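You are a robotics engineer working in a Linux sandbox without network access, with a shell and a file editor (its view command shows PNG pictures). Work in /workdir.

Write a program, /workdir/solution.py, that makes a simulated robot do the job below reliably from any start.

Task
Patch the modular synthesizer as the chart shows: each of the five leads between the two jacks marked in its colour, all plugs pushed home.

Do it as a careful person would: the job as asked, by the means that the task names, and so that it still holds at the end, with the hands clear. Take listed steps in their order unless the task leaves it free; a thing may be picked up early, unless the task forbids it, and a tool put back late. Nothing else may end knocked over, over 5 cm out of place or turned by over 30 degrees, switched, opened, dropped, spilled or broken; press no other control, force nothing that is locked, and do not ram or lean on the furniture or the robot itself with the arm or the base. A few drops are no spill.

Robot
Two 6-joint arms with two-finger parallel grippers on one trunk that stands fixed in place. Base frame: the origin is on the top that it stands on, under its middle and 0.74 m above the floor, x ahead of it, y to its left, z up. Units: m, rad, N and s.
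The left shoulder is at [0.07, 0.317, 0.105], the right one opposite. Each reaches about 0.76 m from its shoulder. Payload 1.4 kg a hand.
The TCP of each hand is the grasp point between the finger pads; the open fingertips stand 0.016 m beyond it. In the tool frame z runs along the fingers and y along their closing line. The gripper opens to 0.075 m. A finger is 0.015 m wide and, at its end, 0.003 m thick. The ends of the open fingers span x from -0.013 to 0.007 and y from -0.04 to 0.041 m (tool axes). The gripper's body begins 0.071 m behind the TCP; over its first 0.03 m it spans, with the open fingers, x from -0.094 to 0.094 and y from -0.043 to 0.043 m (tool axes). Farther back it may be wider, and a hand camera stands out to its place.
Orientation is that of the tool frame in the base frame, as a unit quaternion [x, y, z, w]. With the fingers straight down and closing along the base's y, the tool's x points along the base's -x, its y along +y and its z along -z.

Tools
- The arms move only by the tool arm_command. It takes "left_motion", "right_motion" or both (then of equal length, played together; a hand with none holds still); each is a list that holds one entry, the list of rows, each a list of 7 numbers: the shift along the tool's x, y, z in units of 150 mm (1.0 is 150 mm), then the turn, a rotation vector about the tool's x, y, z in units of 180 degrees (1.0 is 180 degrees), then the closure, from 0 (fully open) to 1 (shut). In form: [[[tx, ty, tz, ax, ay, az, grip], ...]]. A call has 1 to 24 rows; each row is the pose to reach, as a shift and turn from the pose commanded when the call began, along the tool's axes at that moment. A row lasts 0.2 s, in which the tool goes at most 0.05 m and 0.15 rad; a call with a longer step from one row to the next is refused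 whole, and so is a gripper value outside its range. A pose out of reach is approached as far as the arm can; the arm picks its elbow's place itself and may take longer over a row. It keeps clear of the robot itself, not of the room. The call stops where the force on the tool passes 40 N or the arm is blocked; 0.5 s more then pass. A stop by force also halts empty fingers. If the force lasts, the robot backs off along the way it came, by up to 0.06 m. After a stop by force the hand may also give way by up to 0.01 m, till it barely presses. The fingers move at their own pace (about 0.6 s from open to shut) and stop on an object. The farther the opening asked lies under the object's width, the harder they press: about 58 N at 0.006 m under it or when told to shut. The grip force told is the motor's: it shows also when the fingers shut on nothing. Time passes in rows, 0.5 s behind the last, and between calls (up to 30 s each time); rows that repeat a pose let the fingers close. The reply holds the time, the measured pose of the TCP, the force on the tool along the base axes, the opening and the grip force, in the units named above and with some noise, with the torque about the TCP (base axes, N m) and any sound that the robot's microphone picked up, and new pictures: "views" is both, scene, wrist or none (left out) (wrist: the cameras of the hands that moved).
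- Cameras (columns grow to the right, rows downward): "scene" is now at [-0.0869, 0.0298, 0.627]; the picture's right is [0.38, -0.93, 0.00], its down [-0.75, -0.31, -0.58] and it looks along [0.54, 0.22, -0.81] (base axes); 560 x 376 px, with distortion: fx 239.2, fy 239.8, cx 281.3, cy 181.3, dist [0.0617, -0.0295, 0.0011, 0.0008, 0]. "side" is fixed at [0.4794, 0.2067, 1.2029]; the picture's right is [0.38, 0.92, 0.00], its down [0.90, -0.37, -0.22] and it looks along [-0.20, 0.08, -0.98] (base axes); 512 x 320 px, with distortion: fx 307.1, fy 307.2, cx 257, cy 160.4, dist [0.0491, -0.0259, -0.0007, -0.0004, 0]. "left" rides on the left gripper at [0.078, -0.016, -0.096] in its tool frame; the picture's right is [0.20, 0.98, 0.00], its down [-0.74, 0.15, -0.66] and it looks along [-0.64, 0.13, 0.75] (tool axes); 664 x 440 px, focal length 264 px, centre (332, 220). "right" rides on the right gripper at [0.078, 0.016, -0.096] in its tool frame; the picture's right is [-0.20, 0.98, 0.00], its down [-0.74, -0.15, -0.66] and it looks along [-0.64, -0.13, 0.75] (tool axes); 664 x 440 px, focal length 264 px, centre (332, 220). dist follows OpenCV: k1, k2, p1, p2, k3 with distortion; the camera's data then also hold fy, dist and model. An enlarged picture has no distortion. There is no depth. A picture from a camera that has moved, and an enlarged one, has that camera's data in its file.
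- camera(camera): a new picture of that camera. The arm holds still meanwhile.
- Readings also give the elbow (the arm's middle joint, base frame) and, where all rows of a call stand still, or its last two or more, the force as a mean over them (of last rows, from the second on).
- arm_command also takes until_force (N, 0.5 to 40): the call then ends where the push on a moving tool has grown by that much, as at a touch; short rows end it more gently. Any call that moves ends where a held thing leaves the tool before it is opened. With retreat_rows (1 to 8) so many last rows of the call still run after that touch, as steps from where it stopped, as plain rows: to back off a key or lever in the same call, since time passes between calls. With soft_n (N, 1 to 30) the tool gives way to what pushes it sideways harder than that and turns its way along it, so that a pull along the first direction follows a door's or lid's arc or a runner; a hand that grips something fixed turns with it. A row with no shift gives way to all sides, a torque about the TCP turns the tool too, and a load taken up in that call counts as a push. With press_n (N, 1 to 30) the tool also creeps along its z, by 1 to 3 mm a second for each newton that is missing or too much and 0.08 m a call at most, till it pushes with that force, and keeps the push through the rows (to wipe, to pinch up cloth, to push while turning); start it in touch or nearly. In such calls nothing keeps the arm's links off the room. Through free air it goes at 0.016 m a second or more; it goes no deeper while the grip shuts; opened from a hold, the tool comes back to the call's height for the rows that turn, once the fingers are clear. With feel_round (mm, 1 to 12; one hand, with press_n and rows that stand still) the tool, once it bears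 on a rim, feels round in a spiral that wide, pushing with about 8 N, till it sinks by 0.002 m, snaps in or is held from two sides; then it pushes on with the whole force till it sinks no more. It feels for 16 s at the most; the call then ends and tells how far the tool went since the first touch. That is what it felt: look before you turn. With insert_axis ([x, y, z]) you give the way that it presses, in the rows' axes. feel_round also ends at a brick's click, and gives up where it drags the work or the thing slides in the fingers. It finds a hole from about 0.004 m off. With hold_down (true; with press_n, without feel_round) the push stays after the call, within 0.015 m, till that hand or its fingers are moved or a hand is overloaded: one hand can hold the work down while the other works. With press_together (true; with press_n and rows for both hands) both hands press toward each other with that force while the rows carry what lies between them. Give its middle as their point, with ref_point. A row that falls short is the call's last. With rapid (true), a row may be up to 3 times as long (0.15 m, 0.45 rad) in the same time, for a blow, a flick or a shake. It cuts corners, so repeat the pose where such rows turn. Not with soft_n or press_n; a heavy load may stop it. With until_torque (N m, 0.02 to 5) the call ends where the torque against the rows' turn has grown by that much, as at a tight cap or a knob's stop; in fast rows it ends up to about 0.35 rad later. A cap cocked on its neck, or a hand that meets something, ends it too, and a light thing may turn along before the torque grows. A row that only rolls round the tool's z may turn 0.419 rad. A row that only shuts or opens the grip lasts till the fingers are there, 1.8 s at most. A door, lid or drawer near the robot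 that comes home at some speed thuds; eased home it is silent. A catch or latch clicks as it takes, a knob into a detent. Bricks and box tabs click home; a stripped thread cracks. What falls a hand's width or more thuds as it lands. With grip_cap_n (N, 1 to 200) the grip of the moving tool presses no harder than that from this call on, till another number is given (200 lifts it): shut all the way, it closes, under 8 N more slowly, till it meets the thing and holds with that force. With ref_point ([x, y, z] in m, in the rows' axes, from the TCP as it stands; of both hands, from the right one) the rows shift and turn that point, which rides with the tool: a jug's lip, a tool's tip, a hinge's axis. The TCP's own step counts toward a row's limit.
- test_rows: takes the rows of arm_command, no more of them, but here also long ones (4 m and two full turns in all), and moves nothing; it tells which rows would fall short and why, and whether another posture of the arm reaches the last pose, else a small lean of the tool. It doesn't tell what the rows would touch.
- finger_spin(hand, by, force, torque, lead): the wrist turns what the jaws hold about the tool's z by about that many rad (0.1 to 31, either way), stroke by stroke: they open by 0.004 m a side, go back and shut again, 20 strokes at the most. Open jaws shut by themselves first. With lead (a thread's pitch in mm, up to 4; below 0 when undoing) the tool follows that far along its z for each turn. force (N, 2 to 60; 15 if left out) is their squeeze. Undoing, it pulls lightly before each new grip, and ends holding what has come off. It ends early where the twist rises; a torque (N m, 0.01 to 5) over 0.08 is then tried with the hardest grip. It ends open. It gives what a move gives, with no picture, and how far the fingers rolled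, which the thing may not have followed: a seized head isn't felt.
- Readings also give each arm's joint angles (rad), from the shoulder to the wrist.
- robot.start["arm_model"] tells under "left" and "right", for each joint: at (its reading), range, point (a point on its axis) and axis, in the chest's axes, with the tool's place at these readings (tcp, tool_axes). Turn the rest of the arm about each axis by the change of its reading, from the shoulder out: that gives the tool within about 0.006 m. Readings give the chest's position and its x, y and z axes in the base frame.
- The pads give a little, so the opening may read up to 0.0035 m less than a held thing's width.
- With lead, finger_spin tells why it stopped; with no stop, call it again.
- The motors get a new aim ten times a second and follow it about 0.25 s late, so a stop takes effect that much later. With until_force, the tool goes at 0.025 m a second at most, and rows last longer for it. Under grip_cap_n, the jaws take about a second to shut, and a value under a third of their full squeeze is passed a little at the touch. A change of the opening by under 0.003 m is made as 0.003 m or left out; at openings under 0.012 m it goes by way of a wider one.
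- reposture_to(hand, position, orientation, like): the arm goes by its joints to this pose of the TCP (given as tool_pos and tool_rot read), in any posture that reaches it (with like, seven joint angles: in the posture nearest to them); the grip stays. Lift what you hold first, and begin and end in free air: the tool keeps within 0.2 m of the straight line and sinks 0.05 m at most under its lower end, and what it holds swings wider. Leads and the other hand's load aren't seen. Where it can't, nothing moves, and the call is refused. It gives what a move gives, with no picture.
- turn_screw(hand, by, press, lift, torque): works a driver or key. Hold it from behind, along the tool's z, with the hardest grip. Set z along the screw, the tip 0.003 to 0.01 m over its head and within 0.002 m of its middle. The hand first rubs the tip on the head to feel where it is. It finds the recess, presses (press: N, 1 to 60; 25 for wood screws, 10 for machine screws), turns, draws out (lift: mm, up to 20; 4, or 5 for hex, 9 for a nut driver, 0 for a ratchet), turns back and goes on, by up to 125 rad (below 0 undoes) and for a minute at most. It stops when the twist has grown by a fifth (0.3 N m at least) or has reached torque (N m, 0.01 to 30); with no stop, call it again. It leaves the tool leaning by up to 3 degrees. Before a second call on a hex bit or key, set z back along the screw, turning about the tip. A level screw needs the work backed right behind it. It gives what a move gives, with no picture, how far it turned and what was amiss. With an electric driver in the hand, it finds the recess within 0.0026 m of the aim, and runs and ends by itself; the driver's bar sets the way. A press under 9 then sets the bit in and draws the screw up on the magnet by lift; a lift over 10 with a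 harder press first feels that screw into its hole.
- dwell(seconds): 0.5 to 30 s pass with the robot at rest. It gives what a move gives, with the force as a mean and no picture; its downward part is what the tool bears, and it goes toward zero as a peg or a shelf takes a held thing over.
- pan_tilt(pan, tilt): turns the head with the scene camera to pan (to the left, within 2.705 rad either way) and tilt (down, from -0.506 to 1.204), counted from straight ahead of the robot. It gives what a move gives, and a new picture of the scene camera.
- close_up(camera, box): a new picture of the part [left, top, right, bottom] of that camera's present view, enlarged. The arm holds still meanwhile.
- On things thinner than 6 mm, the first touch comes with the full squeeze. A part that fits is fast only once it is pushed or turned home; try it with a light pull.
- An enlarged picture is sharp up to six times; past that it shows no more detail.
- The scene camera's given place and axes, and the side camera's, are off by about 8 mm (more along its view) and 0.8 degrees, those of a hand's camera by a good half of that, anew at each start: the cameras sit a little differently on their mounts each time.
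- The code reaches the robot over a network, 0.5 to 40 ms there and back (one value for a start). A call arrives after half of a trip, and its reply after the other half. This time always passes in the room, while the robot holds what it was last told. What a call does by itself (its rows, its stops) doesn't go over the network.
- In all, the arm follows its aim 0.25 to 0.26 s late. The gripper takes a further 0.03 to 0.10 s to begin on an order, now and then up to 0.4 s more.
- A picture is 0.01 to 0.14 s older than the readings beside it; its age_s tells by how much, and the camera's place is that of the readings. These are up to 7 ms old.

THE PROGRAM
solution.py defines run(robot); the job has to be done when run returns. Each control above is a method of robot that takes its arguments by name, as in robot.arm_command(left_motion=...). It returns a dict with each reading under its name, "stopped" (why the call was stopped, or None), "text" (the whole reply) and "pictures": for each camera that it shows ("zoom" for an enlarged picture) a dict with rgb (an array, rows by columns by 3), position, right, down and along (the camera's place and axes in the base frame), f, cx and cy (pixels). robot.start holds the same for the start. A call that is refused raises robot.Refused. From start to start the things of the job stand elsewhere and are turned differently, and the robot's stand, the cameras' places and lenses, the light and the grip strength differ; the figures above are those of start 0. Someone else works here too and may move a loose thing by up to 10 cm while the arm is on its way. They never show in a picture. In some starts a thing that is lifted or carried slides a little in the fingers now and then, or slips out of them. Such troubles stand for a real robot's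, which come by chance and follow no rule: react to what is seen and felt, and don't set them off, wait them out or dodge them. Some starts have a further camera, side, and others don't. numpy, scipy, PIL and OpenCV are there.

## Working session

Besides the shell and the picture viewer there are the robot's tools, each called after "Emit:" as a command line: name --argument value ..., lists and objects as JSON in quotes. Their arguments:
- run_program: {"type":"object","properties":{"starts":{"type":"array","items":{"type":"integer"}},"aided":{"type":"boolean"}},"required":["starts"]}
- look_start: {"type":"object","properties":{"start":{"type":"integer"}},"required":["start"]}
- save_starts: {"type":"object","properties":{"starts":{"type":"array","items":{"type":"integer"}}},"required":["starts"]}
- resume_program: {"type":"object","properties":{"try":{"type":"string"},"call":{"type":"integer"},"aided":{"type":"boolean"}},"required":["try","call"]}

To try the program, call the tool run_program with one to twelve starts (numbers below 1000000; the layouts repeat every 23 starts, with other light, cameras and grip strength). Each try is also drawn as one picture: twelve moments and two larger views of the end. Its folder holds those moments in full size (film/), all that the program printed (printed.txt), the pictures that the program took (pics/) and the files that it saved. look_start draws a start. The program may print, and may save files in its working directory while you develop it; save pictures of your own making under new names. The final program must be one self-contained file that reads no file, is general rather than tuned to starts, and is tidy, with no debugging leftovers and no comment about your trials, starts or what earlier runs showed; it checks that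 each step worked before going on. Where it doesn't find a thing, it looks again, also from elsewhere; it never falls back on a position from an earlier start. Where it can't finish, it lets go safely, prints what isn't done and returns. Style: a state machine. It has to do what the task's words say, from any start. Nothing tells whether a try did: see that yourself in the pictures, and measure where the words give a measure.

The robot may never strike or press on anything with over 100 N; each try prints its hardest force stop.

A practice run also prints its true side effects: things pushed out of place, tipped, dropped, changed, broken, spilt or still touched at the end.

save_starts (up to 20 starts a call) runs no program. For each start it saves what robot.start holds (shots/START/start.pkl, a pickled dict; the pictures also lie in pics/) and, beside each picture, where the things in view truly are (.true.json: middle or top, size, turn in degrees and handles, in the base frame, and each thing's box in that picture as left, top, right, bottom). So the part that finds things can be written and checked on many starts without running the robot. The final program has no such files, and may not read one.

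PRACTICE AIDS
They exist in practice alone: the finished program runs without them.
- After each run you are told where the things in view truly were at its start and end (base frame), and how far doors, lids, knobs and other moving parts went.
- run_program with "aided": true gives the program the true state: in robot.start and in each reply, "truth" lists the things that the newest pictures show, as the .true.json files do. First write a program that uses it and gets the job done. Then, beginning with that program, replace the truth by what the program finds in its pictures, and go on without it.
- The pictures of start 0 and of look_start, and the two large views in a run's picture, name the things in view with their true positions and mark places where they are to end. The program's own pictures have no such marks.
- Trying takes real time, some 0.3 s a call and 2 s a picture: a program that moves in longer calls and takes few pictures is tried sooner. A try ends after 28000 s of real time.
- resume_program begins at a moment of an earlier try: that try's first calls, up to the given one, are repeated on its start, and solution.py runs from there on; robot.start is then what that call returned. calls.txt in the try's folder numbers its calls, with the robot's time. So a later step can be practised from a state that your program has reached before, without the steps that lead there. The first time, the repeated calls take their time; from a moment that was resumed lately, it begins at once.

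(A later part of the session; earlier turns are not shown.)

```bash
cd /workdir; cat src/f_room.py src/g_plan.py
```

```text
# ------------------------------------------------------------------ keeping clear of things

# The hand as spheres in the tool frame: a finger (x, z, radius) and the body (x, y, z, radius).
FINGER = np.array([(0.004, 0.013, 0.003), (-0.010, 0.013, 0.003), (0.003, -0.003, 0.005), (-0.016, -0.003, 0.005),
                   (0.001, -0.028, 0.009), (-0.030, -0.028, 0.009), (0.000, -0.056, 0.013), (-0.048, -0.054, 0.013),
                   (-0.082, -0.072, 0.012)])
BODY = np.array([(x, y, -0.094, 0.023) for x in (-0.012, -0.070) for y in (-0.022, 0.022)]
                + [(-0.044, 0, -0.125, 0.042), (-0.044, 0, -0.166, 0.038)])
TABLE = (np.array([-0.08, -0.38]), np.array([0.53, 0.95]))
BENCH = (np.array([0.508, -0.2, -1.0]), np.array([2.0, 2.0, 0.135]))
KNOB_ROW, CORD_ZONE, CORD_LENGTH = 0.078, 0.13, 0.36


def hand_spheres(arm, pose, opening):
    """Centres and radii of the spheres that cover a hand; the eight at the fingertips come first."""
    fingers = [(x, side * (opening / 2 + r), z, r) for x, z, r in FINGER for side in (-1, 1)]
    camera = [(*arm.mount.p, 0.017), (*(arm.mount.p + BODY[-2, :3]) / 2, 0.012)]
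    spheres = np.r_[fingers, BODY, camera]
    return pose.out(spheres[:, :3]), spheres[:, 3]


class Cord:
    """The cord from a hand at `pose` to the lead's other end, which is `fixed` if that plug is seated.

    `winding` is the angle by which it is wound round the fingers.
    """

    def __init__(self, kin, pose, end, fixed, winding):
        self.kin, self.pose, self.end, self.fixed, self.winding = kin, pose, end, fixed, winding

    def moved(self, pose):
        turn = self.kin.facing(pose) - self.kin.facing(self.pose)
        orbit = wrap(bearing(self.end - pose.p) - bearing(self.end - self.pose.p))
        return Cord(self.kin, pose, self.end, self.fixed, self.winding + turn - orbit)

    def strain(self, held):
        """By how much the cord is drawn out beyond a safe length."""
        plug = held.moved(self.pose)
        way = self.end - plug.point(PLUG_LENGTH)
        bends = np.arccos(np.clip([-plug.axis @ unit(way), -unit(way)[2]], -1, 1))
        wound = max(abs(self.winding) - 1.0 - 2.1 * abs(held.axis[0]), 0)
        needed = np.linalg.norm(way) + 0.018 * np.sum(bends - np.sin(bends)) + 0.03 * wound
        return self.fixed * max(needed - 0.8 * CORD_LENGTH, 0)


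class Room:
    """Where the synthesizer, the chart and the seated plugs are, and how far the arms keep from them."""

    def __init__(self, arms):
        self.arms = arms
        self.panel = self.chart = None
        self.seated = {}

    def jack_point(self, jack, height=0.0):
        return self.panel.out(jack_place(jack) + UP * height)

    def free_jacks(self):
        return [jack for jack in JACKS if jack not in self.seated]

    def level_at(self, point):
        """The height of what lies under a point."""
        x, y, _ = self.panel.into(point)
        return PANEL_Z if CASE_X[0] < x < CASE_X[1] and abs(y) < CASE_Y and point[2] > PANEL_Z - 0.008 else 0.0

    def chart_distance(self, points):
        return box_distance(self.chart.into(points), [-0.3, -0.216, -0.2], [0.17, 0.216, 0.006])

    def case_distance(self, points):
        return box_distance(self.panel.into(points), [CASE_X[0], -CASE_Y, -1.0], [CASE_X[1], CASE_Y, 0.002])

    def cord_distance(self, points):
        """The distance to the space over the panel that the cords of seated plugs may fill."""
        if not self.seated:
            return np.ones(len(points))
        places = np.array([jack_place(jack) for jack in self.seated])
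        low, high = places.min(axis=0) - 0.06, places.max(axis=0) + [0.06, 0.06, CORD_ZONE]
        return box_distance(self.panel.into(points), low, high)

    def may_hook(self, arm, pose):
        """Whether the hand's body or camera is so near that the loop of a patched cord could lie over it."""
        points, radii = hand_spheres(arm, pose, 0.0)
        spans = Counter()
        for jack, colour in self.seated.items():
            spans[colour] += np.linalg.norm(points - self.jack_point(jack, 0.045), axis=1)[-8:] - radii[-8:]
        return any(span.min() < CORD_LENGTH + 0.04 for colour, span in spans.items()
                   if list(self.seated.values()).count(colour) == 2)

    def distance(self, points, ignore=None):
        """The distance to the nearest thing that stands on the table or beside it."""
        distances = [box_distance(points, *BENCH), rod_distance(points, 0 * UP, UP) - 0.04]
        if self.panel is not None:
            local = self.panel.into(points)
            knobs = box_distance(local, [KNOB_ROW - 0.011, -0.135, 0], [KNOB_ROW + 0.011, 0.135, 0.015])
            distances += [knobs, self.chart_distance(points)]
            distances += [rod_distance(local, jack_place(jack), jack_place(jack) + 0.04 * UP) - BARREL_RADIUS
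                          for jack in self.seated if jack != ignore]
        return np.min(distances, axis=0)

    def in_sight(self, eye, places, height):
        """Which places lie on the table (height 0) or the panel, with neither chart nor case in front of them."""
        def crosses(frame, low, high):
            a, b = frame.into(eye), frame.into(places)
            share = a[2] / np.where(b[..., 2] == a[2], 1e-9, a[2] - b[..., 2])
            at = (a + share[..., None] * (b - a))[..., :2]
            return (share > 0) & (share < 1.15) & np.all((at > low) & (at < high), axis=-1)

        on_case = crosses(self.panel, [CASE_X[0], -CASE_Y], [CASE_X[1], CASE_Y])
        if height:
            return on_case
        on_table = np.all((places[..., :2] > TABLE[0]) & (places[..., :2] < TABLE[1]), axis=-1)
        return on_table & ~on_case & ~crosses(self.chart, [-0.13, -0.2], [0.16, 0.2])

    def loose_plugs(self, view, colour, centre, half, known=None):
        """The plugs of a colour that lie about within `half` of `centre`, or near a `known` one; the clearest first."""
        def apart(plug, point):
            return np.linalg.norm(np.cross(point - plug.middle, unit(plug.middle - view.pose.p)))

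        plugs = [plug for height in (0.0, PANEL_Z) for plug in
                 lying_plugs(view, colour, centre, half, height, lambda p: self.in_sight(view.pose.p, p, height))]
        if known is not None:
            plugs.append(tracked_plug(view, known, self.level_at(known.middle)))
        standing = [self.jack_point(jack, 0.0175) for jack in self.seated if self.seated[jack] == colour]
        loose = []
        for plug in sorted(plugs, key=lambda p: -p.score):
            if plug.score > 0.45 and self.case_distance(plug.middle) > -0.02 \
                    and all(apart(plug, point) > 0.012 + 0.025 * plug.axis[2] ** 2 for point in standing) \
                    and all(apart(plug, other.middle) > 0.012 for other in loose):
                loose.append(plug)
        return loose

    def clutter(self, view, colour):
        """Places on the table where a picture shows leads of other colours."""
        places = grid(*(np.arange(low, high, 0.004) for low, high in zip(*TABLE)))
        pixels = view.project(places)
        others = sum(member for other, member in colour_maps(view).items() if other != colour)
        return places[(view.sample(others, pixels) > 0.5) & view.inside(pixels) & self.in_sight(view.pose.p, places, 0)]

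    def clearance(self, arm, pose, opening, held=None, touching=False, ignore=None):
        """The least gap between the arm at this pose and anything else; negative if it can't take the pose.

        `held` is a plug in the tool frame. With `touching`, the fingertips may rest on the table or the panel.
        """
        q = arm.kin.joints(pose)
        if q is None or arm.kin.slack(pose) < 0:
            return -1.0
        _, elbow, fore, wrist = arm.kin.links(q)
        motor = wrist + 0.072 * unit(np.cross(wrist - fore, np.cross(UP, wrist - arm.kin.base)))
        points, radii = hand_spheres(arm, pose, opening)
        points, radii = np.r_[points, np.linspace(fore, elbow, 5), [motor]], np.r_[radii, np.full(6, 0.037)]
        if held is not None:
            points = np.r_[points, pose.out([held.tip, held.middle, held.point(PLUG_LENGTH)])]
            radii = np.r_[radii, 0.003, BARREL_RADIUS, 0.003]
        ground = points[:, 2].copy() if self.panel is None else np.minimum(points[:, 2], self.case_distance(points))
        if touching:
            ground[:8] = 1.0 if self.level_at(pose.p) else self.case_distance(points[:8])
        gaps = [ground, self.distance(points, ignore)]
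        for other in self.arms:
            if other is not arm:
                joints = [*other.kin.links(other.kin.joints(other.pose)), other.pose.p]
                gaps += [rod_distance(points, a, b) - 0.08 for a, b in zip(joints, joints[1:])]
        return float((np.min(gaps, axis=0) - radii).min())

    def route(self, arm, goal, held=None, cord=None):
        """Poses that lead from the arm's aim to the goal with the most room, and the least gap on the way."""
        kin, start = arm.kin, arm.kin.eased(arm.aim, 0.0) or arm.pose

        def raised(pose, height, reach):
            offset = (pose.p - kin.base) * [1, 1, 0]
            p = kin.base + unit(offset) * np.clip(np.linalg.norm(offset), 0.2 * (reach < 1), reach)
            return kin.eased(Pose(p + UP * max(height, pose.p[2]), pose.R), 0.07)

        options = [[]]
        for height in (0.11, 0.16, 0.21, 0.27):
            first, last = raised(start, height, 1.0), raised(goal, height, 1.0)
            options += [[first], [first, last], [first, raised(start, height, 0.27), raised(goal, height, 0.27), last]]
        best = (np.inf, None, -1.0)
        for vias in options:
            if all(via is not None for via in vias):
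                path = kin.sweep([start, *vias, goal])
                cost, least, trailing = 0.0, np.inf, cord
                for before, pose in zip([start] + path, path):
                    points, radii = hand_spheres(arm, pose, arm.jaws)
                    swept = np.linalg.norm(points - hand_spheres(arm, before, arm.jaws)[0], axis=1)
                    gap = max(self.clearance(arm, pose, arm.jaws, held), -0.05)
                    among_cords = np.clip(1 - (self.cord_distance(points) - radii) / 0.02, 0, 2)
                    trailing = trailing and trailing.moved(pose)
                    taut = trailing.strain(held) if trailing else 0.0
                    tight = 600 * max(0.025 - gap, 0) + 8000 * max(0.008 - gap, 0)
                    cost += swept.max() * (1 + tight + 400 * taut) + 6 * (swept * among_cords).max()
                    least = min(least, gap)
                    if cost > best[0]:
                        break
                else:
                    best = (cost, path, least)
        return best[1:]


# ------------------------------------------------------------------ choosing grips and places

WORK_OPENING, REGRIP_OPENING, HOVER, LOW = 0.033, 0.024, 0.065, 0.022
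MOST_PITCH, LAST_SLANT = np.radians([104, 14])
ENTRY_DEPTH, ENTRY_FORCE, FULL_FORCE = 0.012, 9.0, 30.0


def cheapest(options):
    return min(options, key=lambda option: option[0])


def backed(pose, distance):
    """The pose drawn back along the fingers."""
    return pose.shifted(-distance * pose.R[:, 2])


def afloat(room, point):
    """Whether a point of a lead is so high that the fingers need not go down to what is under it."""
    return point[2] - room.level_at(point) > 0.022


def grip_pose(room, point, R):
    """The tool pose that has a point of a lead between the pads, the fingertips down on the surface if it lies low."""
    pose = Pose(point - R @ PINCH, R)
    if afloat(room, point):
        return backed(pose, -0.002)
    corners = pose.out([(x, y, FINGERTIP) for x in (-0.011, 0.005) for y in (-0.008, 0.008)])
    sunk = max(room.level_at(point), point[2] - 0.011) - corners[:, 2].min()
    return backed(pose, sunk / max(-R[2, 2], 0.5))


def hover_pose(arm, grip):
    """From where a grip is approached: back along the fingers, tipped as far as the reach demands."""
    return arm.kin.eased(backed(grip, HOVER)) or backed(grip, LOW)


def grip_room(room, arm, grip):
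    """The least gap on the way down to a grip."""
    if arm.kin.slack(grip) < 0.04 or arm.kin.slack(backed(grip, LOW)) < 0.02:
        return -1.0
    gap = room.clearance(arm, grip, WORK_OPENING, touching=True)
    if gap < 0:
        return gap
    return min(gap, *(room.clearance(arm, pose, WORK_OPENING, touching=True)
                      for pose in (backed(grip, LOW), hover_pose(arm, grip))))


GRIP_ROTS = np.array([exp_rot(heading(facing) * roll) @ hand_rot(facing, lean)
                      for facing in np.radians(np.arange(0, 360, 8)) for lean in np.radians(np.arange(-40, 31, 8))
                      for roll in np.radians(np.arange(-32, 33, 8))])


def best_grip(room, arm, point, axis, forwards=None, present=None, limit=np.inf):
    """The cost and tool pose of the best grip at a point of a plug's axis, if there is one that costs less than `limit`.

    With `forwards`, it is one from which the plug can be swung along the fingers, and that is the cost of having
    its tip on the camera's side. The grip stays near `present`.
    """
    rots = exp_rot(UP * bearing(axis)) @ GRIP_ROTS
    x, y, z = (axis @ rots).T
    skew, pitch, roll = np.abs(np.arcsin(np.clip(y, -1, 1))), np.arctan2(x, z), np.abs(np.arcsin(rots[:, 2, 1]))
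    costs = 1.0 * skew + 2.5 * skew ** 2 + (0.4 if afloat(room, point) else 1.0) * (1.2 * roll + 2 * roll ** 2) \
        + 0.3 * np.abs(np.arcsin(rots[:, 2, 0])) + np.where(skew > 0.55, np.inf, 0)
    if forwards is not None:
        costs += 0.6 * np.maximum(np.abs(pitch) - 1.25, 0) + 0.2 * (pitch < -0.2) + forwards * (pitch > 0.4) \
            + np.where(np.abs(pitch) > MOST_PITCH, np.inf, 0)
    if present is not None:
        costs += 0.3 * np.arccos(np.clip((np.sum(rots * present, axis=(1, 2)) - 1) / 2, -1, 1))
    best = (limit, None)
    for k in np.argsort(costs):
        if costs[k] >= best[0]:
            break
        grip = grip_pose(room, point, rots[k])
        gap = grip_room(room, arm, grip)
        if gap > 0:
            cost = costs[k] + 40 * max(0.012 - gap, 0) + 2 * max(0.12 - arm.kin.slack(backed(grip, LOW)), 0)
            best = cheapest([best, (cost, grip)])
    return best


def best_drop(room, arm, held, cord, clutter, outwards):
    """The tool pose that lays a held plug on the table, at a free place that the left hand reaches with ease.

    With `outwards`, the plug points away from that arm, whose hand can then take it with the cord on the camera's side.
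    """
    left, now = room.arms[0], held.moved(arm.pose)
    places, rots = [], []
    for x in np.arange(-0.06, 0.13, 0.02):
        for y in np.outer([-1, 1], CASE_Y + np.arange(0.06, 0.19, 0.02)).ravel():
            place = room.panel.out([x, y, -PANEL_Z])
            cost = 1.5 * np.linalg.norm(place - now.middle) + 2 * (abs(y) - CASE_Y) \
                + 8 * max(abs(left.kin.radius(place) - 0.31) - 0.05, 0)
            cost += 20 * cord.fixed * max(np.linalg.norm(place - cord.end) - 0.7 * CORD_LENGTH, 0)
            if len(clutter):
                cost += 20 * max(0.055 - np.linalg.norm(clutter - place, axis=1).min(), 0)
            places.append((cost, place))
    for facing in bearing(arm.pose.R[:, 0]) + np.radians(np.arange(0, 360, 15)):
        for lean in np.radians(np.arange(-40, 31, 10)):
            R = hand_rot(facing, lean)
            rots.append((0.35 * turn_between(R, arm.pose.R) + 1.5 * abs((R @ held.axis)[2]), R))
    costs = np.add.outer([cost for cost, _ in places], [cost for cost, _ in rots])
    pointing = np.array([bearing(R @ held.axis) for _, R in rots])
    for row, (_, place) in zip(costs, places):
        row += 0.6 * cord.fixed * np.abs(wrap(pointing - bearing(place - cord.end))) \
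            + 3 * outwards * np.maximum(np.abs(wrap(pointing - left.kin.outward(place))) - 1.5, 0)
    best = (np.inf, None)
    for i, j in zip(*np.unravel_index(np.argsort(costs, axis=None)[:6000], costs.shape)):
        if costs[i, j] >= best[0]:
            break
        R = rots[j][1]
        drop = Pose(places[i][1] - R @ held.middle, R)
        lowest = min(drop.out([held.tip, held.point(PLUG_LENGTH)])[:, 2].min() - 0.003, -BARREL_RADIUS,
                     drop.out([(x, 0, FINGERTIP) for x in (-0.011, 0.005)])[:, 2].min())
        drop = drop.shifted(-UP * lowest)
        gap = grip_room(room, arm, drop)
        if gap > 0.003:
            ends = drop.out([held.tip, held.point(PLUG_LENGTH + 0.02)])
            cost = costs[i, j] + 30 * max(0.012 - gap, 0) + 30 * max(0.025 - room.case_distance(ends).min(), 0) \
                + 20 * cord.moved(drop).strain(held)
            best = cheapest([best, (cost, drop)])
    return best[1]


def lookout(room, arm, spot, earlier):
    """A pose with a clear view of the table round a spot, from elsewhere than the `earlier` eyes."""
    around = spot * [1, 1, 0] + grid(*[np.linspace(-0.08, 0.08, 7)] * 2).reshape(-1, 3)
    around = around[room.case_distance(around) > 0.005]
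    sight, options = arm.mount.R @ unit([0, -0.2, 1]), []
    for facing, lean, distance in product(np.radians(np.arange(0, 360, 15)), np.radians(np.arange(-36, 37, 12)), (0.26, 0.33)):
        R = hand_rot(facing, lean)
        eye = spot - distance * R @ sight
        pose = Pose(eye - R @ arm.mount.p, R)
        cost = 2 * (1 + (R @ sight)[2]) + distance + 0.5 * np.linalg.norm(pose.p - arm.aim.p) \
            + 0.1 * abs(arm.kin.facing(pose) - arm.kin.facing(arm.aim)) + 5 * max(0.12 - pose.p[2], 0) \
            + sum(8 * max(0.12 - np.linalg.norm(eye - other), 0) for other in earlier)
        options.append((cost + 3 * (1 - room.in_sight(eye, around, 0).sum() / max(len(around), 1)), pose))
    for _, pose in sorted(options, key=lambda option: option[0]):
        if arm.kin.slack(pose) > 0.1 and room.clearance(arm, pose, arm.jaws) > 0.025 \
                and room.cord_distance(hand_spheres(arm, pose, arm.jaws)[0]).min() > 0.01:
            return pose
    return None


class Pivot:
    """A swing of a lightly held plug about its tip, which bears on a side of the case, till it is nearly upright.

    The hand pushes along `push`. Slants of the plug and leans of the fingers are counted towards it.
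    """

    def __init__(self, held, wanted, spot, push, first_lean):
        self.pinch, self.push = pinch_on(held), push
        self.length = np.linalg.norm(held.tip - self.pinch)
        self.spot = spot + UP * np.clip(0.082 - self.length, 0.031, 0.042)
        self.sign = np.sign(pitch_in_hand(held) - wanted)
        self.leans = first_lean, LAST_SLANT - self.sign * wanted
        self.slant = self.sign * pitch_in_hand(held) + first_lean

    def pose(self, share, beyond=0.0):
        """The tool pose after a share of the swing, pushed on by `beyond`."""
        slant = np.interp(share, [0, 0.8], [max(self.slant, LAST_SLANT), LAST_SLANT])
        R = hand_rot(bearing(self.sign * self.push), self.sign * np.interp(share, [0.4, 1], self.leans))
        pinch = self.spot + self.length * (UP * np.cos(slant) - self.push * np.sin(slant))
        return Pose(pinch + beyond * self.push - R @ self.pinch, R)


def best_pivot(room, arm, held, cord, wanted):
    """The best way to swing a held plug to the pitch `wanted`; None if there is no room for it."""
    faces = [([x, side * (CASE_Y + 0.003)], [0, -side], 2 * abs(x - 0.04)) for side in (-1, 1) for x in np.arange(-0.04, 0.11, 0.02)]
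    faces += [([CASE_X[0] - 0.003, y], [1, 0], 0.2) for y in np.outer([-1, 1], [0.10, 0.12, 0.14]).ravel()]
    options = []
    for (place, inwards, cost), skew, lean in product(faces, np.radians(np.arange(-36, 37, 9)), np.radians(np.arange(-30, 21, 10))):
        pivot = Pivot(held, wanted, room.panel.out([*place, -PANEL_Z]), exp_rot(UP * skew) @ room.panel.R @ [*inwards, 0], lean)
        start = pivot.pose(0, -0.022)
        trailing = cord.moved(start)
        if LAST_SLANT < pivot.slant < 1.5 and trailing.strain(held) < 0.025:
            cost += 1.2 * max(pivot.slant - 0.95, 0) + 0.5 * abs(lean - pivot.leans[1]) + 0.5 * abs(skew) + skew ** 2 \
                + 2 * np.linalg.norm(start.p - arm.pose.p) + 25 * trailing.strain(held) + 0.15 * max(abs(trailing.winding) - np.pi, 0)
            options.append((cost, pivot))
    best = (np.inf, None)
    for cost, pivot in sorted(options, key=lambda option: option[0]):
        if cost >= best[0]:
            break
        slack = min(arm.kin.slack(pivot.pose(*at)) for at in ((0, -0.022), (0, 0.015), (1, 0.02), (1, -0.03)))
        if slack > 0.03:
            gap = min(room.clearance(arm, pivot.pose(*at), 0.014) + extra
                      for *at, extra in ((0, -0.022, 0), (0, 0, 0), (0.4, 0, 0.004), (1, 0, 0.008)))
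            if gap > 0:
                best = cheapest([best, (cost + 60 * max(0.014 - gap, 0) + 3 * max(0.1 - slack, 0), pivot)])
    return best[1]


def upright_pose(panel, held, R, jack, height):
    """The tool pose nearest to `R` that holds the plug square to the panel, its tip at a height over a jack."""
    R = least_rot(R @ held.axis, -panel.R[:, 2]) @ R
    return Pose(panel.out(jack_place(jack) + UP * height) - R @ held.tip, R)


def entry_pose(arm, panel, held, R, jack, height):
    """The upright pose, tipped about the plug's tip as little as the reach demands, and by what angle."""
    pose = upright_pose(panel, held, R, jack, height)
    tip, hinge = pose.out(held.tip), np.cross(heading(arm.kin.outward(pose.out(arm.kin.wrist))), UP)
    for angle in np.radians(sorted(np.arange(-7, 36), key=abs)):
        R = exp_rot(hinge * angle) @ pose.R
        if arm.kin.slack(Pose(tip - R @ held.tip, R)) > 0.02:
            return Pose(tip - R @ held.tip, R), abs(angle)
    return pose, np.inf


def pressing_pose(arm, panel, held, R, jack, depth, force):
    """The command that pushes the held plug straight down a jack, in which it is `depth` deep."""
    return arm.kin.loaded(upright_pose(panel, held, R, jack, -depth), held.middle, -force * panel.R[:, 2])


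def press_holds(room, arm, panel, held, facings, jack):
    """Ways to hold a plug that stands in a jack for pressing it home, as (cost, plug in the hand, orientation)."""
    holds = []
    for facing, pitch in product(facings, np.radians(np.arange(-24, 25, 6))):
        hold = plug_in_hand(held.colour, pitch, pinch_on(held), PINCH_AT + 0.003)
        pose = upright_pose(panel, hold, hand_rot(facing, -pitch), jack, -SHAFT_LENGTH)
        gap = room.clearance(arm, pose, REGRIP_OPENING, ignore=jack)
        if gap > 0:
            slack = arm.kin.slack(pressing_pose(arm, panel, hold, pose.R, jack, SHAFT_LENGTH, FULL_FORCE))
            holds.append((0.8 * abs(pitch) + 60 * max(0.01 - gap, 0) + 6 * max(0.15 - slack, 0), hold, pose.R))
    return holds


def best_stance(room, arm, held, cord, jack):
    """The cost and orientation of the hand's best stance for putting the held plug into a jack."""
    options = []
    for facing in arm.kin.outward(room.jack_point(jack)) + np.radians(np.arange(75, 286, 7)):
        R = hand_rot(facing, -pitch_in_hand(held))
        (above, tipped), (entered, bent) = (entry_pose(arm, room.panel, held, R, jack, h) for h in (0.004, -ENTRY_DEPTH))
        gap = min(room.clearance(arm, pose, REGRIP_OPENING) for pose in (above, entered))
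        if gap > 0 and max(tipped, bent) < 0.22:
            slack = arm.kin.slack(arm.kin.loaded(entered, held.middle, -ENTRY_FORCE * UP))
            cost = 60 * max(0.012 - gap, 0) + 4 * max(0.12 - slack, 0) + 3 * tipped + 8 * bent
            trailing = cord.moved(above)
            options.append((cost + 0.15 * abs(trailing.winding) + 25 * trailing.strain(held), facing, R))
    best = (np.inf, None)
    for cost, facing, R in sorted(options, key=lambda option: option[0])[:10]:
        holds = press_holds(room, arm, room.panel, held, [facing], jack)
        if holds:
            best = cheapest([best, (cost + cheapest(holds)[0], R)])
    return best
```

```bash
cd /workdir; cat dbg.py exp/full.py dev.py seg.sh st.sh lg.sh pic.py t24.py
```

```text
np.set_printoptions(precision=4,suppress=True,linewidth=220)
_LOG=open('log.txt','w')
def log(*a):
    print(*a,file=_LOG); _LOG.flush()
def things(r,name): return [t for t in r.get('truth',[]) if t['name']==name]
def extra(a): return [l.replace('hand out of reach, approached as far as the arm can','OOR')[:130] for l in a.reply['text'].split('\n') if not l.startswith(('left_','right_','chest','head ','time','stops so far')) and 'joints allow' not in l]
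def say(a,tag=''):
    log('   ',a.side[0],tag,'t%.1f'%a.reply['time'],'p',a.pose.p.round(3),'z',a.pose.R[:,2].round(2),'f%d'%np.degrees(bearing(a.pose.R[:,0])),'err',np.round((a.pose.p-a.aim.p)*1e3,1),'F',np.array(a.reply[a.side+'_contact_force']),'o',a.opening,a.reply[a.side+'_grip_force'],*extra(a))
def true_panel(c,yaw):
    R=exp_rot(UP*np.radians(yaw+90)); return Pose(np.array([c[0],c[1],PANEL_Z])+R@[-0.028,0,0],R)
def ps(p): return None if p is None else '%s %s ax%s dir%d pitch%d s%.2f'%(p.colour,p.middle.round(4),p.axis.round(2),np.degrees(bearing(p.axis)),np.degrees(pitch_in_hand(p)),p.score)
_N=[0]; _LIMIT=[2000]
class Spy:
    def __init__(s,r): s.r=r; s.start=r.start; s.Refused=r.Refused; s.time=0
    def __getattr__(s,n):
        def f(**k):
            if _N[0]>_LIMIT[0]: raise SystemError('call budget')
            rep=getattr(s.r,n)(**k); _N[0]+=1; s.time=rep.get('time',s.time)
            for c,p in (rep.get('pictures') or {}).items():
                log('      pic call',_N[0],n,k.get('camera',''),*[(t['name'][0],t['centre'],t['tilt']) for t in rep.get('truth',[]) if 'plug' in t['name'] and t['name'].startswith(str(_JOB[0].colour if _JOB else ''))])
            return rep
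        return f
_JOB=[]
def _wrap(owner,name,show):
    f=owner[name] if isinstance(owner,dict) else getattr(owner,name)
    def g(*a,**k):
        r=f(*a,**k); show(r,*a,**k); return r
    g.__name__=name
    if isinstance(owner,dict): owner[name]=g
    else: setattr(owner,name,g)
_wrap(Arm,'follow',lambda r,a,*x,**k: say(a,'T' if k.get('turn')==0.145 else ''))
_wrap(Room,'loose_plugs',lambda r,*a,**k: log('      loose',[ps(p) for p in r]))
_wrap(Room,'route',lambda r,*a,**k: log('      route',r[0] and len(r[0]),'gap %.3f'%r[1],'top %.2f'%max(p.p[2] for p in r[0] or [a[2]])))
_wrap(globals(),'held_plug',lambda r,*a,**k: log('      held',ps(r),'tip',r.tip))
_wrap(globals(),'fit_panel',lambda r,*a,**k: log('      panel',r[0].p,np.degrees(log_rot(r[0].R)).round(1),len(r[1]),*([{k:round(float(v),2) for k,v in r[1].items()}] if len(a[2])==15 and a[3]==0.01 and _JOB[0].room.seated else [])))
_wrap(globals(),'best_drop',lambda r,*a,**k: log('      drop',r and ps(a[2].moved(r))))
_wrap(globals(),'best_pivot',lambda r,*a,**k: log('      pivot',r and (r.spot.round(3),'push',int(np.degrees(bearing(r.push))),'slant',int(np.degrees(r.slant)),np.degrees(r.leans).round(),'L%.3f'%r.length,'strain %.3f w%d'%(a[3].moved(r.pose(0,-0.022)).strain(a[2]),np.degrees(a[3].moved(r.pose(0,-0.022)).winding)))))
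_wrap(globals(),'best_stance',lambda r,*a,**k: log('      stance',a[4],'r%.3f'%a[1].kin.radius(a[0].jack_point(a[4])),'pitch%d'%np.degrees(pitch_in_hand(a[2])),'%.2f'%r[0],r[1] is not None and int(np.degrees(bearing(r[1][:,0])))))
_wrap(globals(),'standing_plug',lambda r,*a,**k: log('      standing',a[3],'rise %.4f s%.2f'%(r.rise,r.score)))
_wrap(Job,'tip_over_jack',lambda r,j: log('      tip',(r*1e3).round(1),'tilt',np.degrees((j.left.pose.R@j.held.axis)@j.panel.R)[:2].round(1),'k%.1f'%(j.farther[2]*1e3)))
_wrap(Arm,'settle',lambda r,a: log('      settle'))
_wrap(globals(),'lookout',lambda r,*a: log('      lookout',a[2].round(2),r and r.p.round(2)))
_wrap(Arm,'reaches',lambda r,*a: r or log('      unreachable'))
_wrap(Job,'choose_grip',lambda r,j,*a,**k: log('      grip',r and (j.arm.side,j.to_insert,j.pinch_at,ps(j.plug),j.grip.R[:,2].round(2),int(np.degrees(bearing(j.grip.R[:,0]))))))
import pickle,io,base64,zlib,types
class _P(pickle.Pickler):
    def persistent_id(s,o):
        if isinstance(o,Spy): return 'robot'
        if isinstance(o,type) and globals().get(o.__name__) is o and o.__name__ in _OWN: return o.__name__
        if isinstance(o,np.ndarray) and o.size>50000: return 'big'
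_OWN=('Job','Arm','Head','Room','Pose','View','Plug','Kinematics','Cord')
def snapshot(job,name):
    b=io.BytesIO(); _P(b).dump((job,name,_N[0])); open('state_%d_%s.pkl'%(_N[0],name),'wb').write(b.getvalue())
def restore(robot,blob):
    spy=Spy(robot); spy.time=robot.start.get('time',0)
    class U(pickle.Unpickler):
        def persistent_load(s,i): return spy if i=='robot' else None if i=='big' else globals()[i]
    job,name,_N[0]=U(io.BytesIO(zlib.decompress(base64.b64decode(blob)))).load(); _JOB[:]=[job]
    return job,getattr(job,name)
def drive(job,state,until=None,hook=None,calls=1500):
    _JOB[:]=[job]; _LIMIT[0]=_N[0]+calls
    while state:
        snapshot(job,state.__name__)
        log('==',state.__name__,job.colour,'call',_N[0],'t%.0f'%job.robot.time)
        name=state.__name__
        try: state=state()
        except (Hitch,job.robot.Refused) as e:
            t='SNAG' if isinstance(e,Snag) else str(e).replace('stopped in ','').replace('(left hand)','')
            log('HITCH',t); state=job.after(e)
        if hook: hook(job,name)
        if until and until(job,name): break
    print('seated',len(job.room.seated),'home',len(job.home),'hitches',sum(job.hitches.values()))
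def peek(job,name):
    if name=='lift_clear':
        job.head.look(job.room.panel.out([0.03,0,0.04]),0.24)
def jac(kin,q):
    p=kin.tool(q); J=np.zeros((6,6))
    for i in range(6):
        d=kin.tool(q+1e-5*np.eye(6)[i]); J[:,i]=np.r_[d.p-p.p,log_rot(d.R@p.R.T)]/1e-5
    return J
def jlog(a):
    q=np.array(a.reply[a.side+'_joint angles'])[[0,1,3,4,5,6]]; qm=a.kin.joints(a.pose); qc=a.kin.joints(a.aim)
    tau=jac(a.kin,qm).T@np.r_[a.force,a.reply[a.side+'_moment']]
    log('      J dq',((qc-qm)*1e3).round(1),'tau',tau.round(2),'M',a.reply[a.side+'_moment'],'qerr',((q-qm)*1e3).round(0))
def run(robot):
    job=Job(Spy(robot)); drive(job,job.survey,hook=peek,until=lambda j,n: sum(j.hitches.values())>=10 or j.setbacks>10,calls=2200)
import glob,json,time,pickle,sys
for _f in sorted(glob.glob('/workdir/src/*.py')): exec(compile(open(_f).read(),_f,'exec'))
from util import load,save
from mont import mont
def V(f): return View(load(f))
def true_panel(c,yaw):
    R=exp_rot(UP*np.radians(yaw+90)); return Pose(np.array([c[0],c[1],PANEL_Z])+R@[-0.028,0,0],R)
def draw(v,plugs,im=None):
    im=v.rgb.copy() if im is None else im
    for p in plugs:
        fr=p.frame(v.pose.p)
        for o in (BARREL,SHAFT,BOOT):
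            h=silhouette(v,fr,o,10)[3]
            cv2.polylines(im,[np.round(h*8).astype(np.int32)],True,(0,255,255),1,cv2.LINE_AA,3)
        u=v.project(p.middle); cv2.putText(im,'%.2f'%p.score,(int(u[0])+12,int(u[1])),0,0.4,(255,255,255),1)
    return im
def truth(s):
    T={}
    for f in sorted(glob.glob('/workdir/shots/%d/pics/*.true.json'%s)):
        d=json.load(open(f))
        for t in (d if isinstance(d,list) else d.get('things',d)): T[(t['name'],tuple(t['centre']))]=t
    return list(T.values())
def start_of(s):
    class R: start=pickle.load(open('/workdir/shots/%d/start.pkl'%s,'rb'))
    return R
def panel_of(s):
    t=[t for k in range(s%23,40,23) for t in truth(k) if 'synth' in t['name']]; return true_panel(t[0]['centre'],t[0]['yaw']) if t else None
def ps(p): return None if p is None else '%s %s tilt%d dir%d pitch%.1f s%.2f'%(p.colour,p.middle.round(4),np.degrees(np.arccos(-p.axis[2])),np.degrees(bearing(p.axis)),np.degrees(pitch_in_hand(p)),p.score)
def room_of(s,panel=None):
    R=start_of(s); room=Room([Arm(R,'left'),Arm(R,'right')]); room.panel=panel or panel_of(s); room.chart=chart_frame(room.panel); return room
np.set_printoptions(precision=4,suppress=True,linewidth=200)
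def snap(run,call,name='*'):
    f=sorted(glob.glob('/workdir/runs/%s/state_%s_%s.pkl'%(run,call,name)),key=__import__('os').path.getmtime)[-1]
    class U(pickle.Unpickler):
        def persistent_load(s,i): return None if i in('robot','big') else globals()[i]
    return U(open(f,'rb')).load()[0]
#!/bin/bash
# seg.sh RUN FROM TO : log between state headers with these call numbers
./lg.sh $1 | awk -v a=$2 -v b=$3 '/^==/{f=($5>=a&&$5<b)} f' | grep -v "${X:-route\|pic call}"
#!/bin/bash
# st.sh RUN : one-line story of states
./lg.sh $1 | awk '/^==/{ if($2=="choose_lead"){printf "\n[%s] ",$5} else if($2=="search"||$2=="revisit"){printf "%s:%s ",$2,$3} else if($2!="choose_jack"&&$2!="withdraw"&&$2!="check"&&$2!="take"){printf "%s%s ",substr($2,1,4),($2=="turn_plug"||$2=="take_aim"||$2=="lay_down")?$5:""} } /^HITCH/{printf "<<%s>> ",substr($0,7,28)}'; echo
#!/bin/bash
# lg.sh [run] : compact log
d=${1:-$(ls -dt runs/* | head -1)}; [ -d "$d" ] || d=runs/$d
sed -E 's/  +/ /g; s/\[ /[/g; s/ \]/]/g; s/([ \[-])0\./\1./g; s/ F \[[^]]*\]//; s/array\(//g; s/ ax\[[^]]*\]//g' $d/log.txt | tr -d "'" | cut -c1-${W:-150}
# pic.py cols scale RUN:call[,call..] ...  -> v/a.png with the first picture at or after each call
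import sys,glob,re,cv2,os
from mont import mont
def table(run):
    calls=[int(m.group(1)) for m in re.finditer(r'pic call (\d+)',open('runs/%s/log.txt'%run).read())]
    files=sorted((f for f in glob.glob('runs/%s/pics/*.png'%run) if not os.path.basename(f).startswith('000')),key=lambda f:int(os.path.basename(f).split('_')[0]))
    if len(calls)!=len(files): print('mismatch',len(calls),len(files)); files=files[-len(calls):]
    return list(zip(calls,files))
if __name__=='__main__':
    ims=[]
    for a in sys.argv[3:]:
        run,cs=a.split(':'); T=table(run)
        for c in cs.split(','):
            k,f=next((k,f) for k,f in T if k>=int(c)); i=cv2.imread(f); print(k,f)
            cv2.putText(i,'%s c%d'%(run[-7:],k),(3,22),0,0.8,(0,255,255),2); ims.append(i)
    cv2.imwrite('v/a.png',mont(ims,int(sys.argv[1]),float(sys.argv[2])))
from t16 import *
ims=[]
for s in (5,0,2,3):
    run='027_start%d'%s; L=open('runs/%s/log.txt'%run).read(); T=table(run)
    for m in re.finditer(r'== check (\w+) call (\d+)(?:(?!== ).)*?standing.*?rise (\S+) s(\S+)\n== (\w+) \w+ call (\d+)',L,re.S):
        if float(m.group(3))>0.008: continue
        c=int(m.group(6)); j=snap(run,c,m.group(5)); k,f=next((k,f) for k,f in T if k>int(m.group(2))); v=V(f)
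        C=caught_cords(v,j.panel,j.jack)
        if C or m.group(5)!='withdraw':
            print(s,c,j.jack,m.group(3),m.group(5),[(int(np.degrees(bearing(w))),round(w[2],1),int(np.degrees(bearing(n)))) for p,w,n in C])
            im=cv2.resize(v.rgb[...,::-1],None,fx=2,fy=2); P=lambda p:tuple(((v.project(j.panel.out(p))+.5)*2).astype(int))
            for p,w,n in C:
                cv2.line(im,P(p),P(p-0.023*w),(0,255,255),1); cv2.circle(im,P(p),3,(0,255,255),1)
            u=P(jack_place(j.jack)); i=im[u[1]-130:u[1]+130,u[0]-130:u[0]+130].copy(); cv2.putText(i,'%d.%d'%(s,c),(0,14),0,0.5,(0,255,255),1); ims.append(i)
cv2.imwrite('v/a.png',mont(ims,6,1))
```

```bash
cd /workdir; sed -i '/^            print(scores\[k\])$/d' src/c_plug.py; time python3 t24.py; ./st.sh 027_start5
```

```text
5 631 (4, 0) 0.0028 regrip [(100, np.float64(0.4), 10), (-130, np.float64(0.0), -40)]
5 711 (4, 0) 0.0050 regrip [(100, np.float64(0.2), 10)]
5 789 (4, 0) 0.0033 regrip [(100, np.float64(0.2), 10)]
5 868 (4, 0) 0.0048 regrip [(100, np.float64(0.2), 10)]
5 1170 (4, 1) 0.0023 regrip [(140, np.float64(0.4), -130), (9, np.float64(0.4), -109)]
5 1184 (4, 1) 0.0025 regrip [(155, np.float64(0.2), -140), (9, np.float64(0.4), -109)]
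5 1252 (4, 1) 0.0037 regrip [(-10, np.float64(0.2), -100), (149, np.float64(0.2), -120), (-145, np.float64(0.0), 150)]
5 1294 (4, 1) 0.0029 regrip [(-10, np.float64(0.2), -100), (155, np.float64(0.2), -140)]
5 1337 (4, 1) 0.0071 regrip []
5 1394 (4, 1) -0.0011 regrip []
5 1400 (4, 1) -0.0022 regrip []
0 519 (2, 2) -0.0002 withdraw [(-175, np.float64(0.2), -109), (-55, np.float64(0.4), -120)]
0 1047 (1, 0) 0.0006 withdraw [(-55, np.float64(0.2), -120)]
2 157 (1, 2) 0.0008 withdraw [(120, np.float64(0.4), -149)]
2 466 (1, 1) 0.0033 regrip []
2 1390 (1, 0) 0.0013 withdraw [(105, np.float64(0.2), 40)]
2 1543 (0, 2) 0.0007 withdraw [(-170, np.float64(0.2), -50), (-10, np.float64(0.4), -130)]
surv 
[4] search:yellow appr turn25 turn47 carr take54 alig ente regr pres lift 
[81] search:yellow appr turn96 turn114 carr take122 alig ente regr pres lift 
[153] search:purple appr lay_166 appr turn206 turn227 carr take243 alig ente regr pres lift 
[273] search:purple appr turn294 turn314 carr take331 alig ente regr pres lift 
[364] search:green appr turn394 turn417 carr take432 alig ente regr pres lift 
[463] search:green appr turn490 <<row 4 : the arm was blocked;>> reco lay_511 lift 
[534] insp 
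[538] search:green appr turn564 turn587 carr take604 alig ente regr pres regr pres <<row 1 : the force on the too>> reco lift 
[650] insp 
[679] revisit:green regr pres <<row 2 : the force on the too>> reco lift 
[728] insp 
[757] revisit:green regr pres <<row 2 : the force on the too>> reco lift 
[807] insp 
[836] revisit:green regr pres <<row 2 : the force on the too>> reco lift 
[886] insp 
[916] search:blue appr <<SNAG>> shed lift 
[938] insp 
[956] search:blue appr turn983 turn1013 carr take1032 alig ente regr pres lift 
[1061] search:blue appr search:blue appr turn1095 turn1122 carr take1139 alig ente regr pres regr pres regr pres <<row 2 : the force on the too>> reco lift 
[1202] insp <<SNAG>> shed lift 
[1228] insp 
[1237] revisit:blue regr pres <<row 3 : the force on the too>> reco lift 
[1269] insp 
[1279] revisit:blue regr pres <<row 1 : the force on the too>> reco lift 
[1313] insp 
[1322] revisit:blue regr regr pres <<row 3 : the force on the too>> reco lift 
[1360] insp 
[1379] revisit:blue regr regr pres <<row 3 : the force on the too>> 
real	0m3.694s
user	0m3.183s
sys	0m0.436s
```

View /workdir/v/a.png

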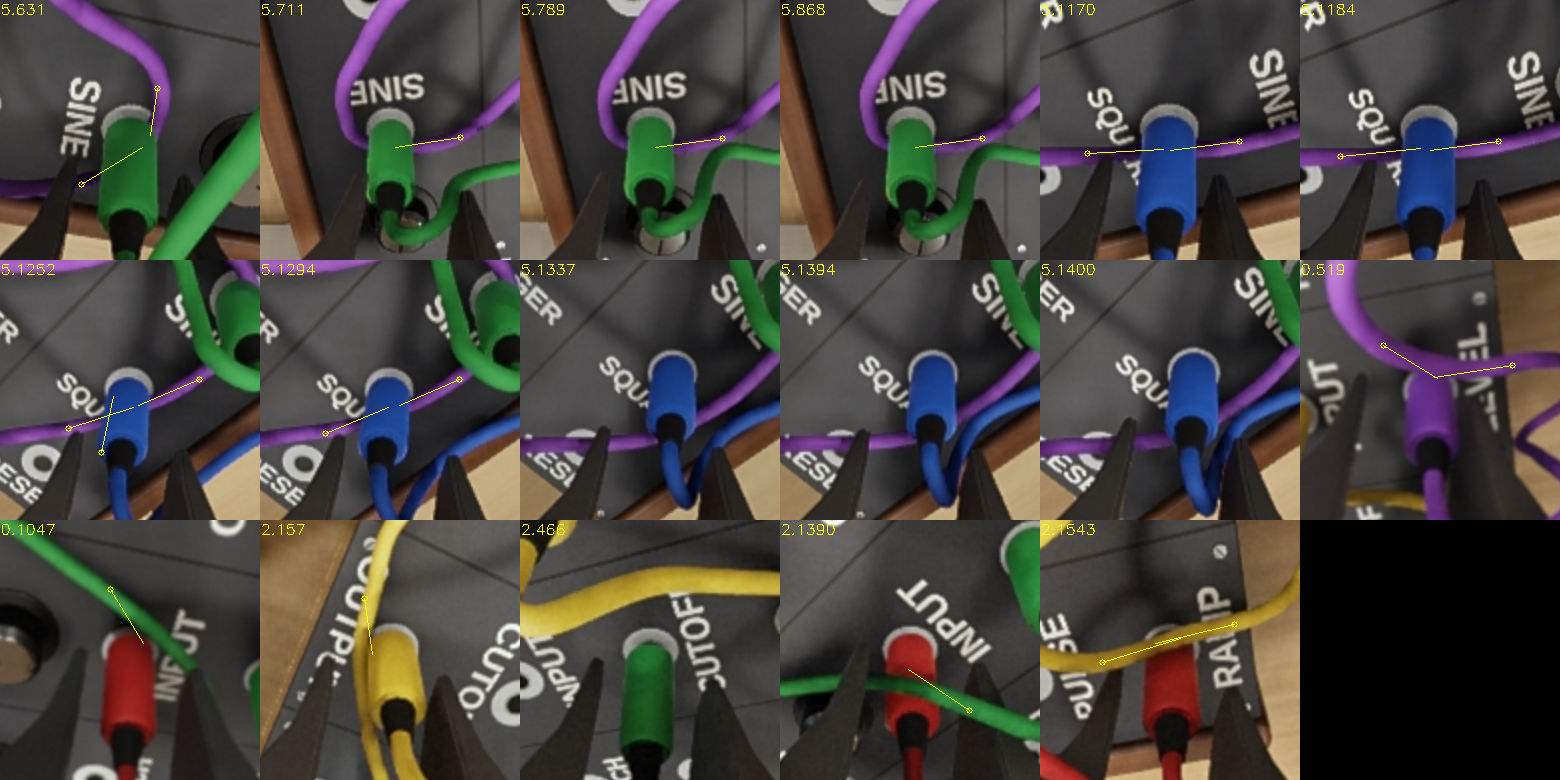

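```bash
cd /workdir; for s in 0 2 3 5; do echo "-- $s"; W=200 ./lg.sh 027_start$s | awk '/^==/{st=$2;col=$3;c=$5} /^ panel/{ if(st=="take_aim"||st=="revisit") printf "%s:%s:%s yaw%s n%s | ", substr(st,1,4),substr(col,1,1),c,$7,$8}'; echo; done; X="route\| T t" ./seg.sh 027_start5 604 650
```

```text
-- 0
take:y:56 yaw-6.] n12 | take:y:159 yaw-6.1] n12 | take:p:300 yaw-6.] n11 | take:p:484 yaw-6.2] n6 | take:g:589 yaw-6.2] n5 | take:g:690 yaw-5.9] n5 | take:b:797 yaw-5.9] n5 | take:b:902 yaw-5.9] n3 | take:r:1021 yaw-6.1] n4 | take:r:1127 yaw-6.1] n2 | 
-- 2
take:y:56 yaw-2.6] n9 | take:y:125 yaw-2.8] n10 | take:p:254 yaw-2.7] n8 | take:p:346 yaw-2.6] n11 | take:g:452 yaw-2.9] n6 | take:g:554 yaw-2.5] n2 | take:b:725 yaw-2.6] n5 | take:b:913 yaw-2.7] n3 | take:r:1033 yaw-2.6] n3 | take:r:1055 yaw-2.6] n3 | take:r:1069 yaw-2.6] n3 | take:r:1087 yaw-2.5] n3 | take:r:1101 yaw-2.5] n3 | take:r:1357 yaw-2.8] n4 | take:r:1511 yaw-2.5] n3 | 
-- 3
take:y:80 yaw-.8] n5 | take:y:261 yaw-.7] n10 | take:p:385 yaw-.6] n7 | take:p:477 yaw-.8] n10 | take:g:598 yaw-.6] n4 | take:g:698 yaw-.7] n3 | take:b:847 yaw-.5] n5 | take:b:979 yaw-.7] n6 | take:r:1076 yaw-.6] n4 | take:r:1168 yaw-.6] n3 | 
-- 5
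take:y:54 yaw-1.4] n9 | take:y:122 yaw-1.4] n14 | take:p:243 yaw-1.4] n8 | take:p:331 yaw-1.3] n5 | take:g:432 yaw-1.5] n4 | take:g:604 yaw-1.5] n5 | revi:g:679 yaw-1.4] n5 | revi:g:757 yaw-1.3] n5 | revi:g:836 yaw-1.4] n5 | take:b:1032 yaw-1.4] n6 | take:b:1139 yaw-1.6] n3 | revi:b:1237 yaw-1.8] n2 | revi:b:1279 yaw-1.9] n2 | revi:b:1322 yaw-11.] n1 | revi:b:1379 yaw-11.1] n1 | 
== take_aim green call 604 t589
 pic call 605 close_up left (g, [.253, .176, .123], 5) (g, [.213, .356, .074], 0)
 held green [.0049 .0004 .0169] dir7 pitch6 s0.97 tip [.0103 .0012 .064]
 pic call 606 camera left (g, [.253, .176, .123], 5) (g, [.213, .356, .074], 0)
 panel [.2104 .2845 .0608] [-1.4 -1.5 -1.5] 5
== align green call 606 t589
 l t590.4 p [.249 .16 .141] z [. -.13 -.99] f89 err [.7 .1 -1.2] o .0124 57.5
 l t591.1 p [.248 .158 .138] z [.01 -.13 -.99] f89 err [-.4 .2 -1.4] o .0124 57.0
 l t591.8 p [.249 .158 .135] z [.01 -.14 -.99] f89 err [-.5 .4 -1.7] o .0124 56.6
 pic call 610 camera left (g, [.251, .169, .108], 3) (g, [.213, .356, .074], 0)
 panel [.2101 .2844 .0608] [-1.4 -1.4 -1.4] 4
 tip [. .3 5.2] tilt [.1 .] k1.000
== enter green call 610 t592
 l t593.7 p [.249 .157 .121] z [.01 -.15 -.99] f89 err [-1. -.8 1.5] o .0124 56.6
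 tip [-.1 -1.9 -8.9] tilt [.2 -.5] k1.000
 l t595.2 p [.248 .156 .113] z [. -.15 -.99] f89 err [4.4 -1.8 9.8] o .0124 57.0
 l t596.5 p [.249 .156 .114] z [.01 -.15 -.99] f89 err [-.6 -.9 -.3] o .0124 56.8
 pic call 614 camera left (g, [.251, .167, .087], 2) (g, [.213, .356, .074], 0)
 panel [.2096 .2846 .0609] [-1.4 -1.5 -1.4] 3
 tip [-.3 -1.8 -16.2] tilt [-.2 -.4] k1.000
== check green call 614 t596
 l t597.6 p [.248 .157 .113] z [.01 -.14 -.99] f89 err [-1. -.4 -.9] o .0265 .1
 pic call 616 camera left (g, [.251, .169, .087], 1) (g, [.213, .356, .074], 0)
 panel [.2095 .2844 .0609] [-1.4 -1.6 -1.5] 3
 standing (4, 0) rise .0120 s0.96
== regrip green call 616 t598
 l t598.6 p [.25 .157 .111] z [.02 -.13 -.99] f89 err [.6 -.9 -1.2] o .0265 .1
 l t599.3 p [.249 .158 .111] z [.02 -.13 -.99] f89 err [1. -.8 -1.6] o .0265 .1
 l t600.6 p [.248 .158 .111] z [.02 -.13 -.99] f89 err [.1 -.8 -1.9] o .0124 57.5
== press green call 620 t601
 l t602.2 p [.247 .157 .108] z [.02 -.13 -.99] f89 err [6.2 -1.5 13.] o .0124 56.7
 l t603.4 p [.248 .157 .104] z [.02 -.12 -.99] f89 err [10.7 -2.3 17.6] o .0124 57.0
 l t604.1 p [.248 .157 .1] z [.02 -.12 -.99] f89 err [10.8 -2.2 17.6] o .0124 56.9
 l t604.9 p [.248 .157 .1] z [.02 -.13 -.99] f89 err [11. -2.3 20.5] o .0124 56.5
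 l t606.0 p [.247 .157 .099] z [.01 -.13 -.99] f89 err [15. -3.2 26.9] o .0124 57.0
 l t607.1 p [.245 .158 .095] z [. -.12 -.99] f89 err [17.9 -3.8 30.5] o .0124 56.7
 l t608.2 p [.245 .158 .094] z [. -.12 -.99] f89 err [22.8 -5. 39.8] o .0124 57.5
 l t609.2 p [.245 .158 .094] z [. -.12 -.99] f89 err [26.7 -5.9 43.8] o .0124 57.0
 l t612.9 p [.248 .157 .101] z [.02 -.13 -.99] f89 err [1.3 -1.1 -2.2] o .0124 57.7
== check green call 629 t613
 l t613.8 p [.248 .158 .101] z [.02 -.13 -.99] f89 err [1.6 -.6 -2.2] o .0265 .0
 pic call 631 camera left (g, [.25, .168, .077], 1) (g, [.213, .356, .074], 0)
 panel [.2085 .2852 .061] [-1.4 -1.5 -1.3] 3
 standing (4, 0) rise .0028 s0.98
== regrip green call 631 t614
 l t614.9 p [.247 .158 .102] z [.02 -.12 -.99] f89 err [.5 -.4 -2.7] o .0265 .1
 l t615.6 p [.248 .158 .103] z [.03 -.13 -.99] f88 err [.4 -1. -2.1] o .0265 .1
 l t616.9 p [.248 .158 .104] z [.03 -.14 -.99] f88 err [.7 -.6 -1.9] o .0124 57.3
== press green call 635 t617
 l t618.4 p [.248 .157 .102] z [.02 -.14 -.99] f89 err [7.1 -2.2 14.7] o .0124 57.5
 l t619.7 p [.247 .157 .102] z [.02 -.14 -.99] f88 err [11.4 -3.2 21.2] o .0124 56.8
 l t620.8 p [.247 .157 .102] z [.02 -.14 -.99] f88 err [15.4 -4. 27.5] o .0124 56.9
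 l t621.9 p [.246 .158 .097] z [.01 -.13 -.99] f88 err [19.6 -4.7 29.8] o .0124 57.0
 l t622.7 p [.246 .158 .096] z [. -.13 -.99] f88 err [19.3 -4.2 32.1] o .0124 56.9
 l t623.8 p [.245 .158 .096] z [. -.13 -.99] f88 err [24.2 -5.7 39.8] o .0124 57.1
 l t624.7 p [.245 .158 .095] z [-. -.13 -.99] f88 err [28.9 -7.5 45.1] o .0124 56.6
HITCH row 1 : the force on the tool passed its limit at 40 N (the readings are from after the stop); the commanded pose is now the measured one
== recover green call 643 t626
 l t627.2 p [.248 .158 .104] z [.03 -.13 -.99] f88 err [.2 . .5] o .0335 .1
== lift_clear green call 644 t627
 pic call 650 close_up scene (g, [.25, .168, .079], 1) (g, [.213, .356, .074], 0)
```

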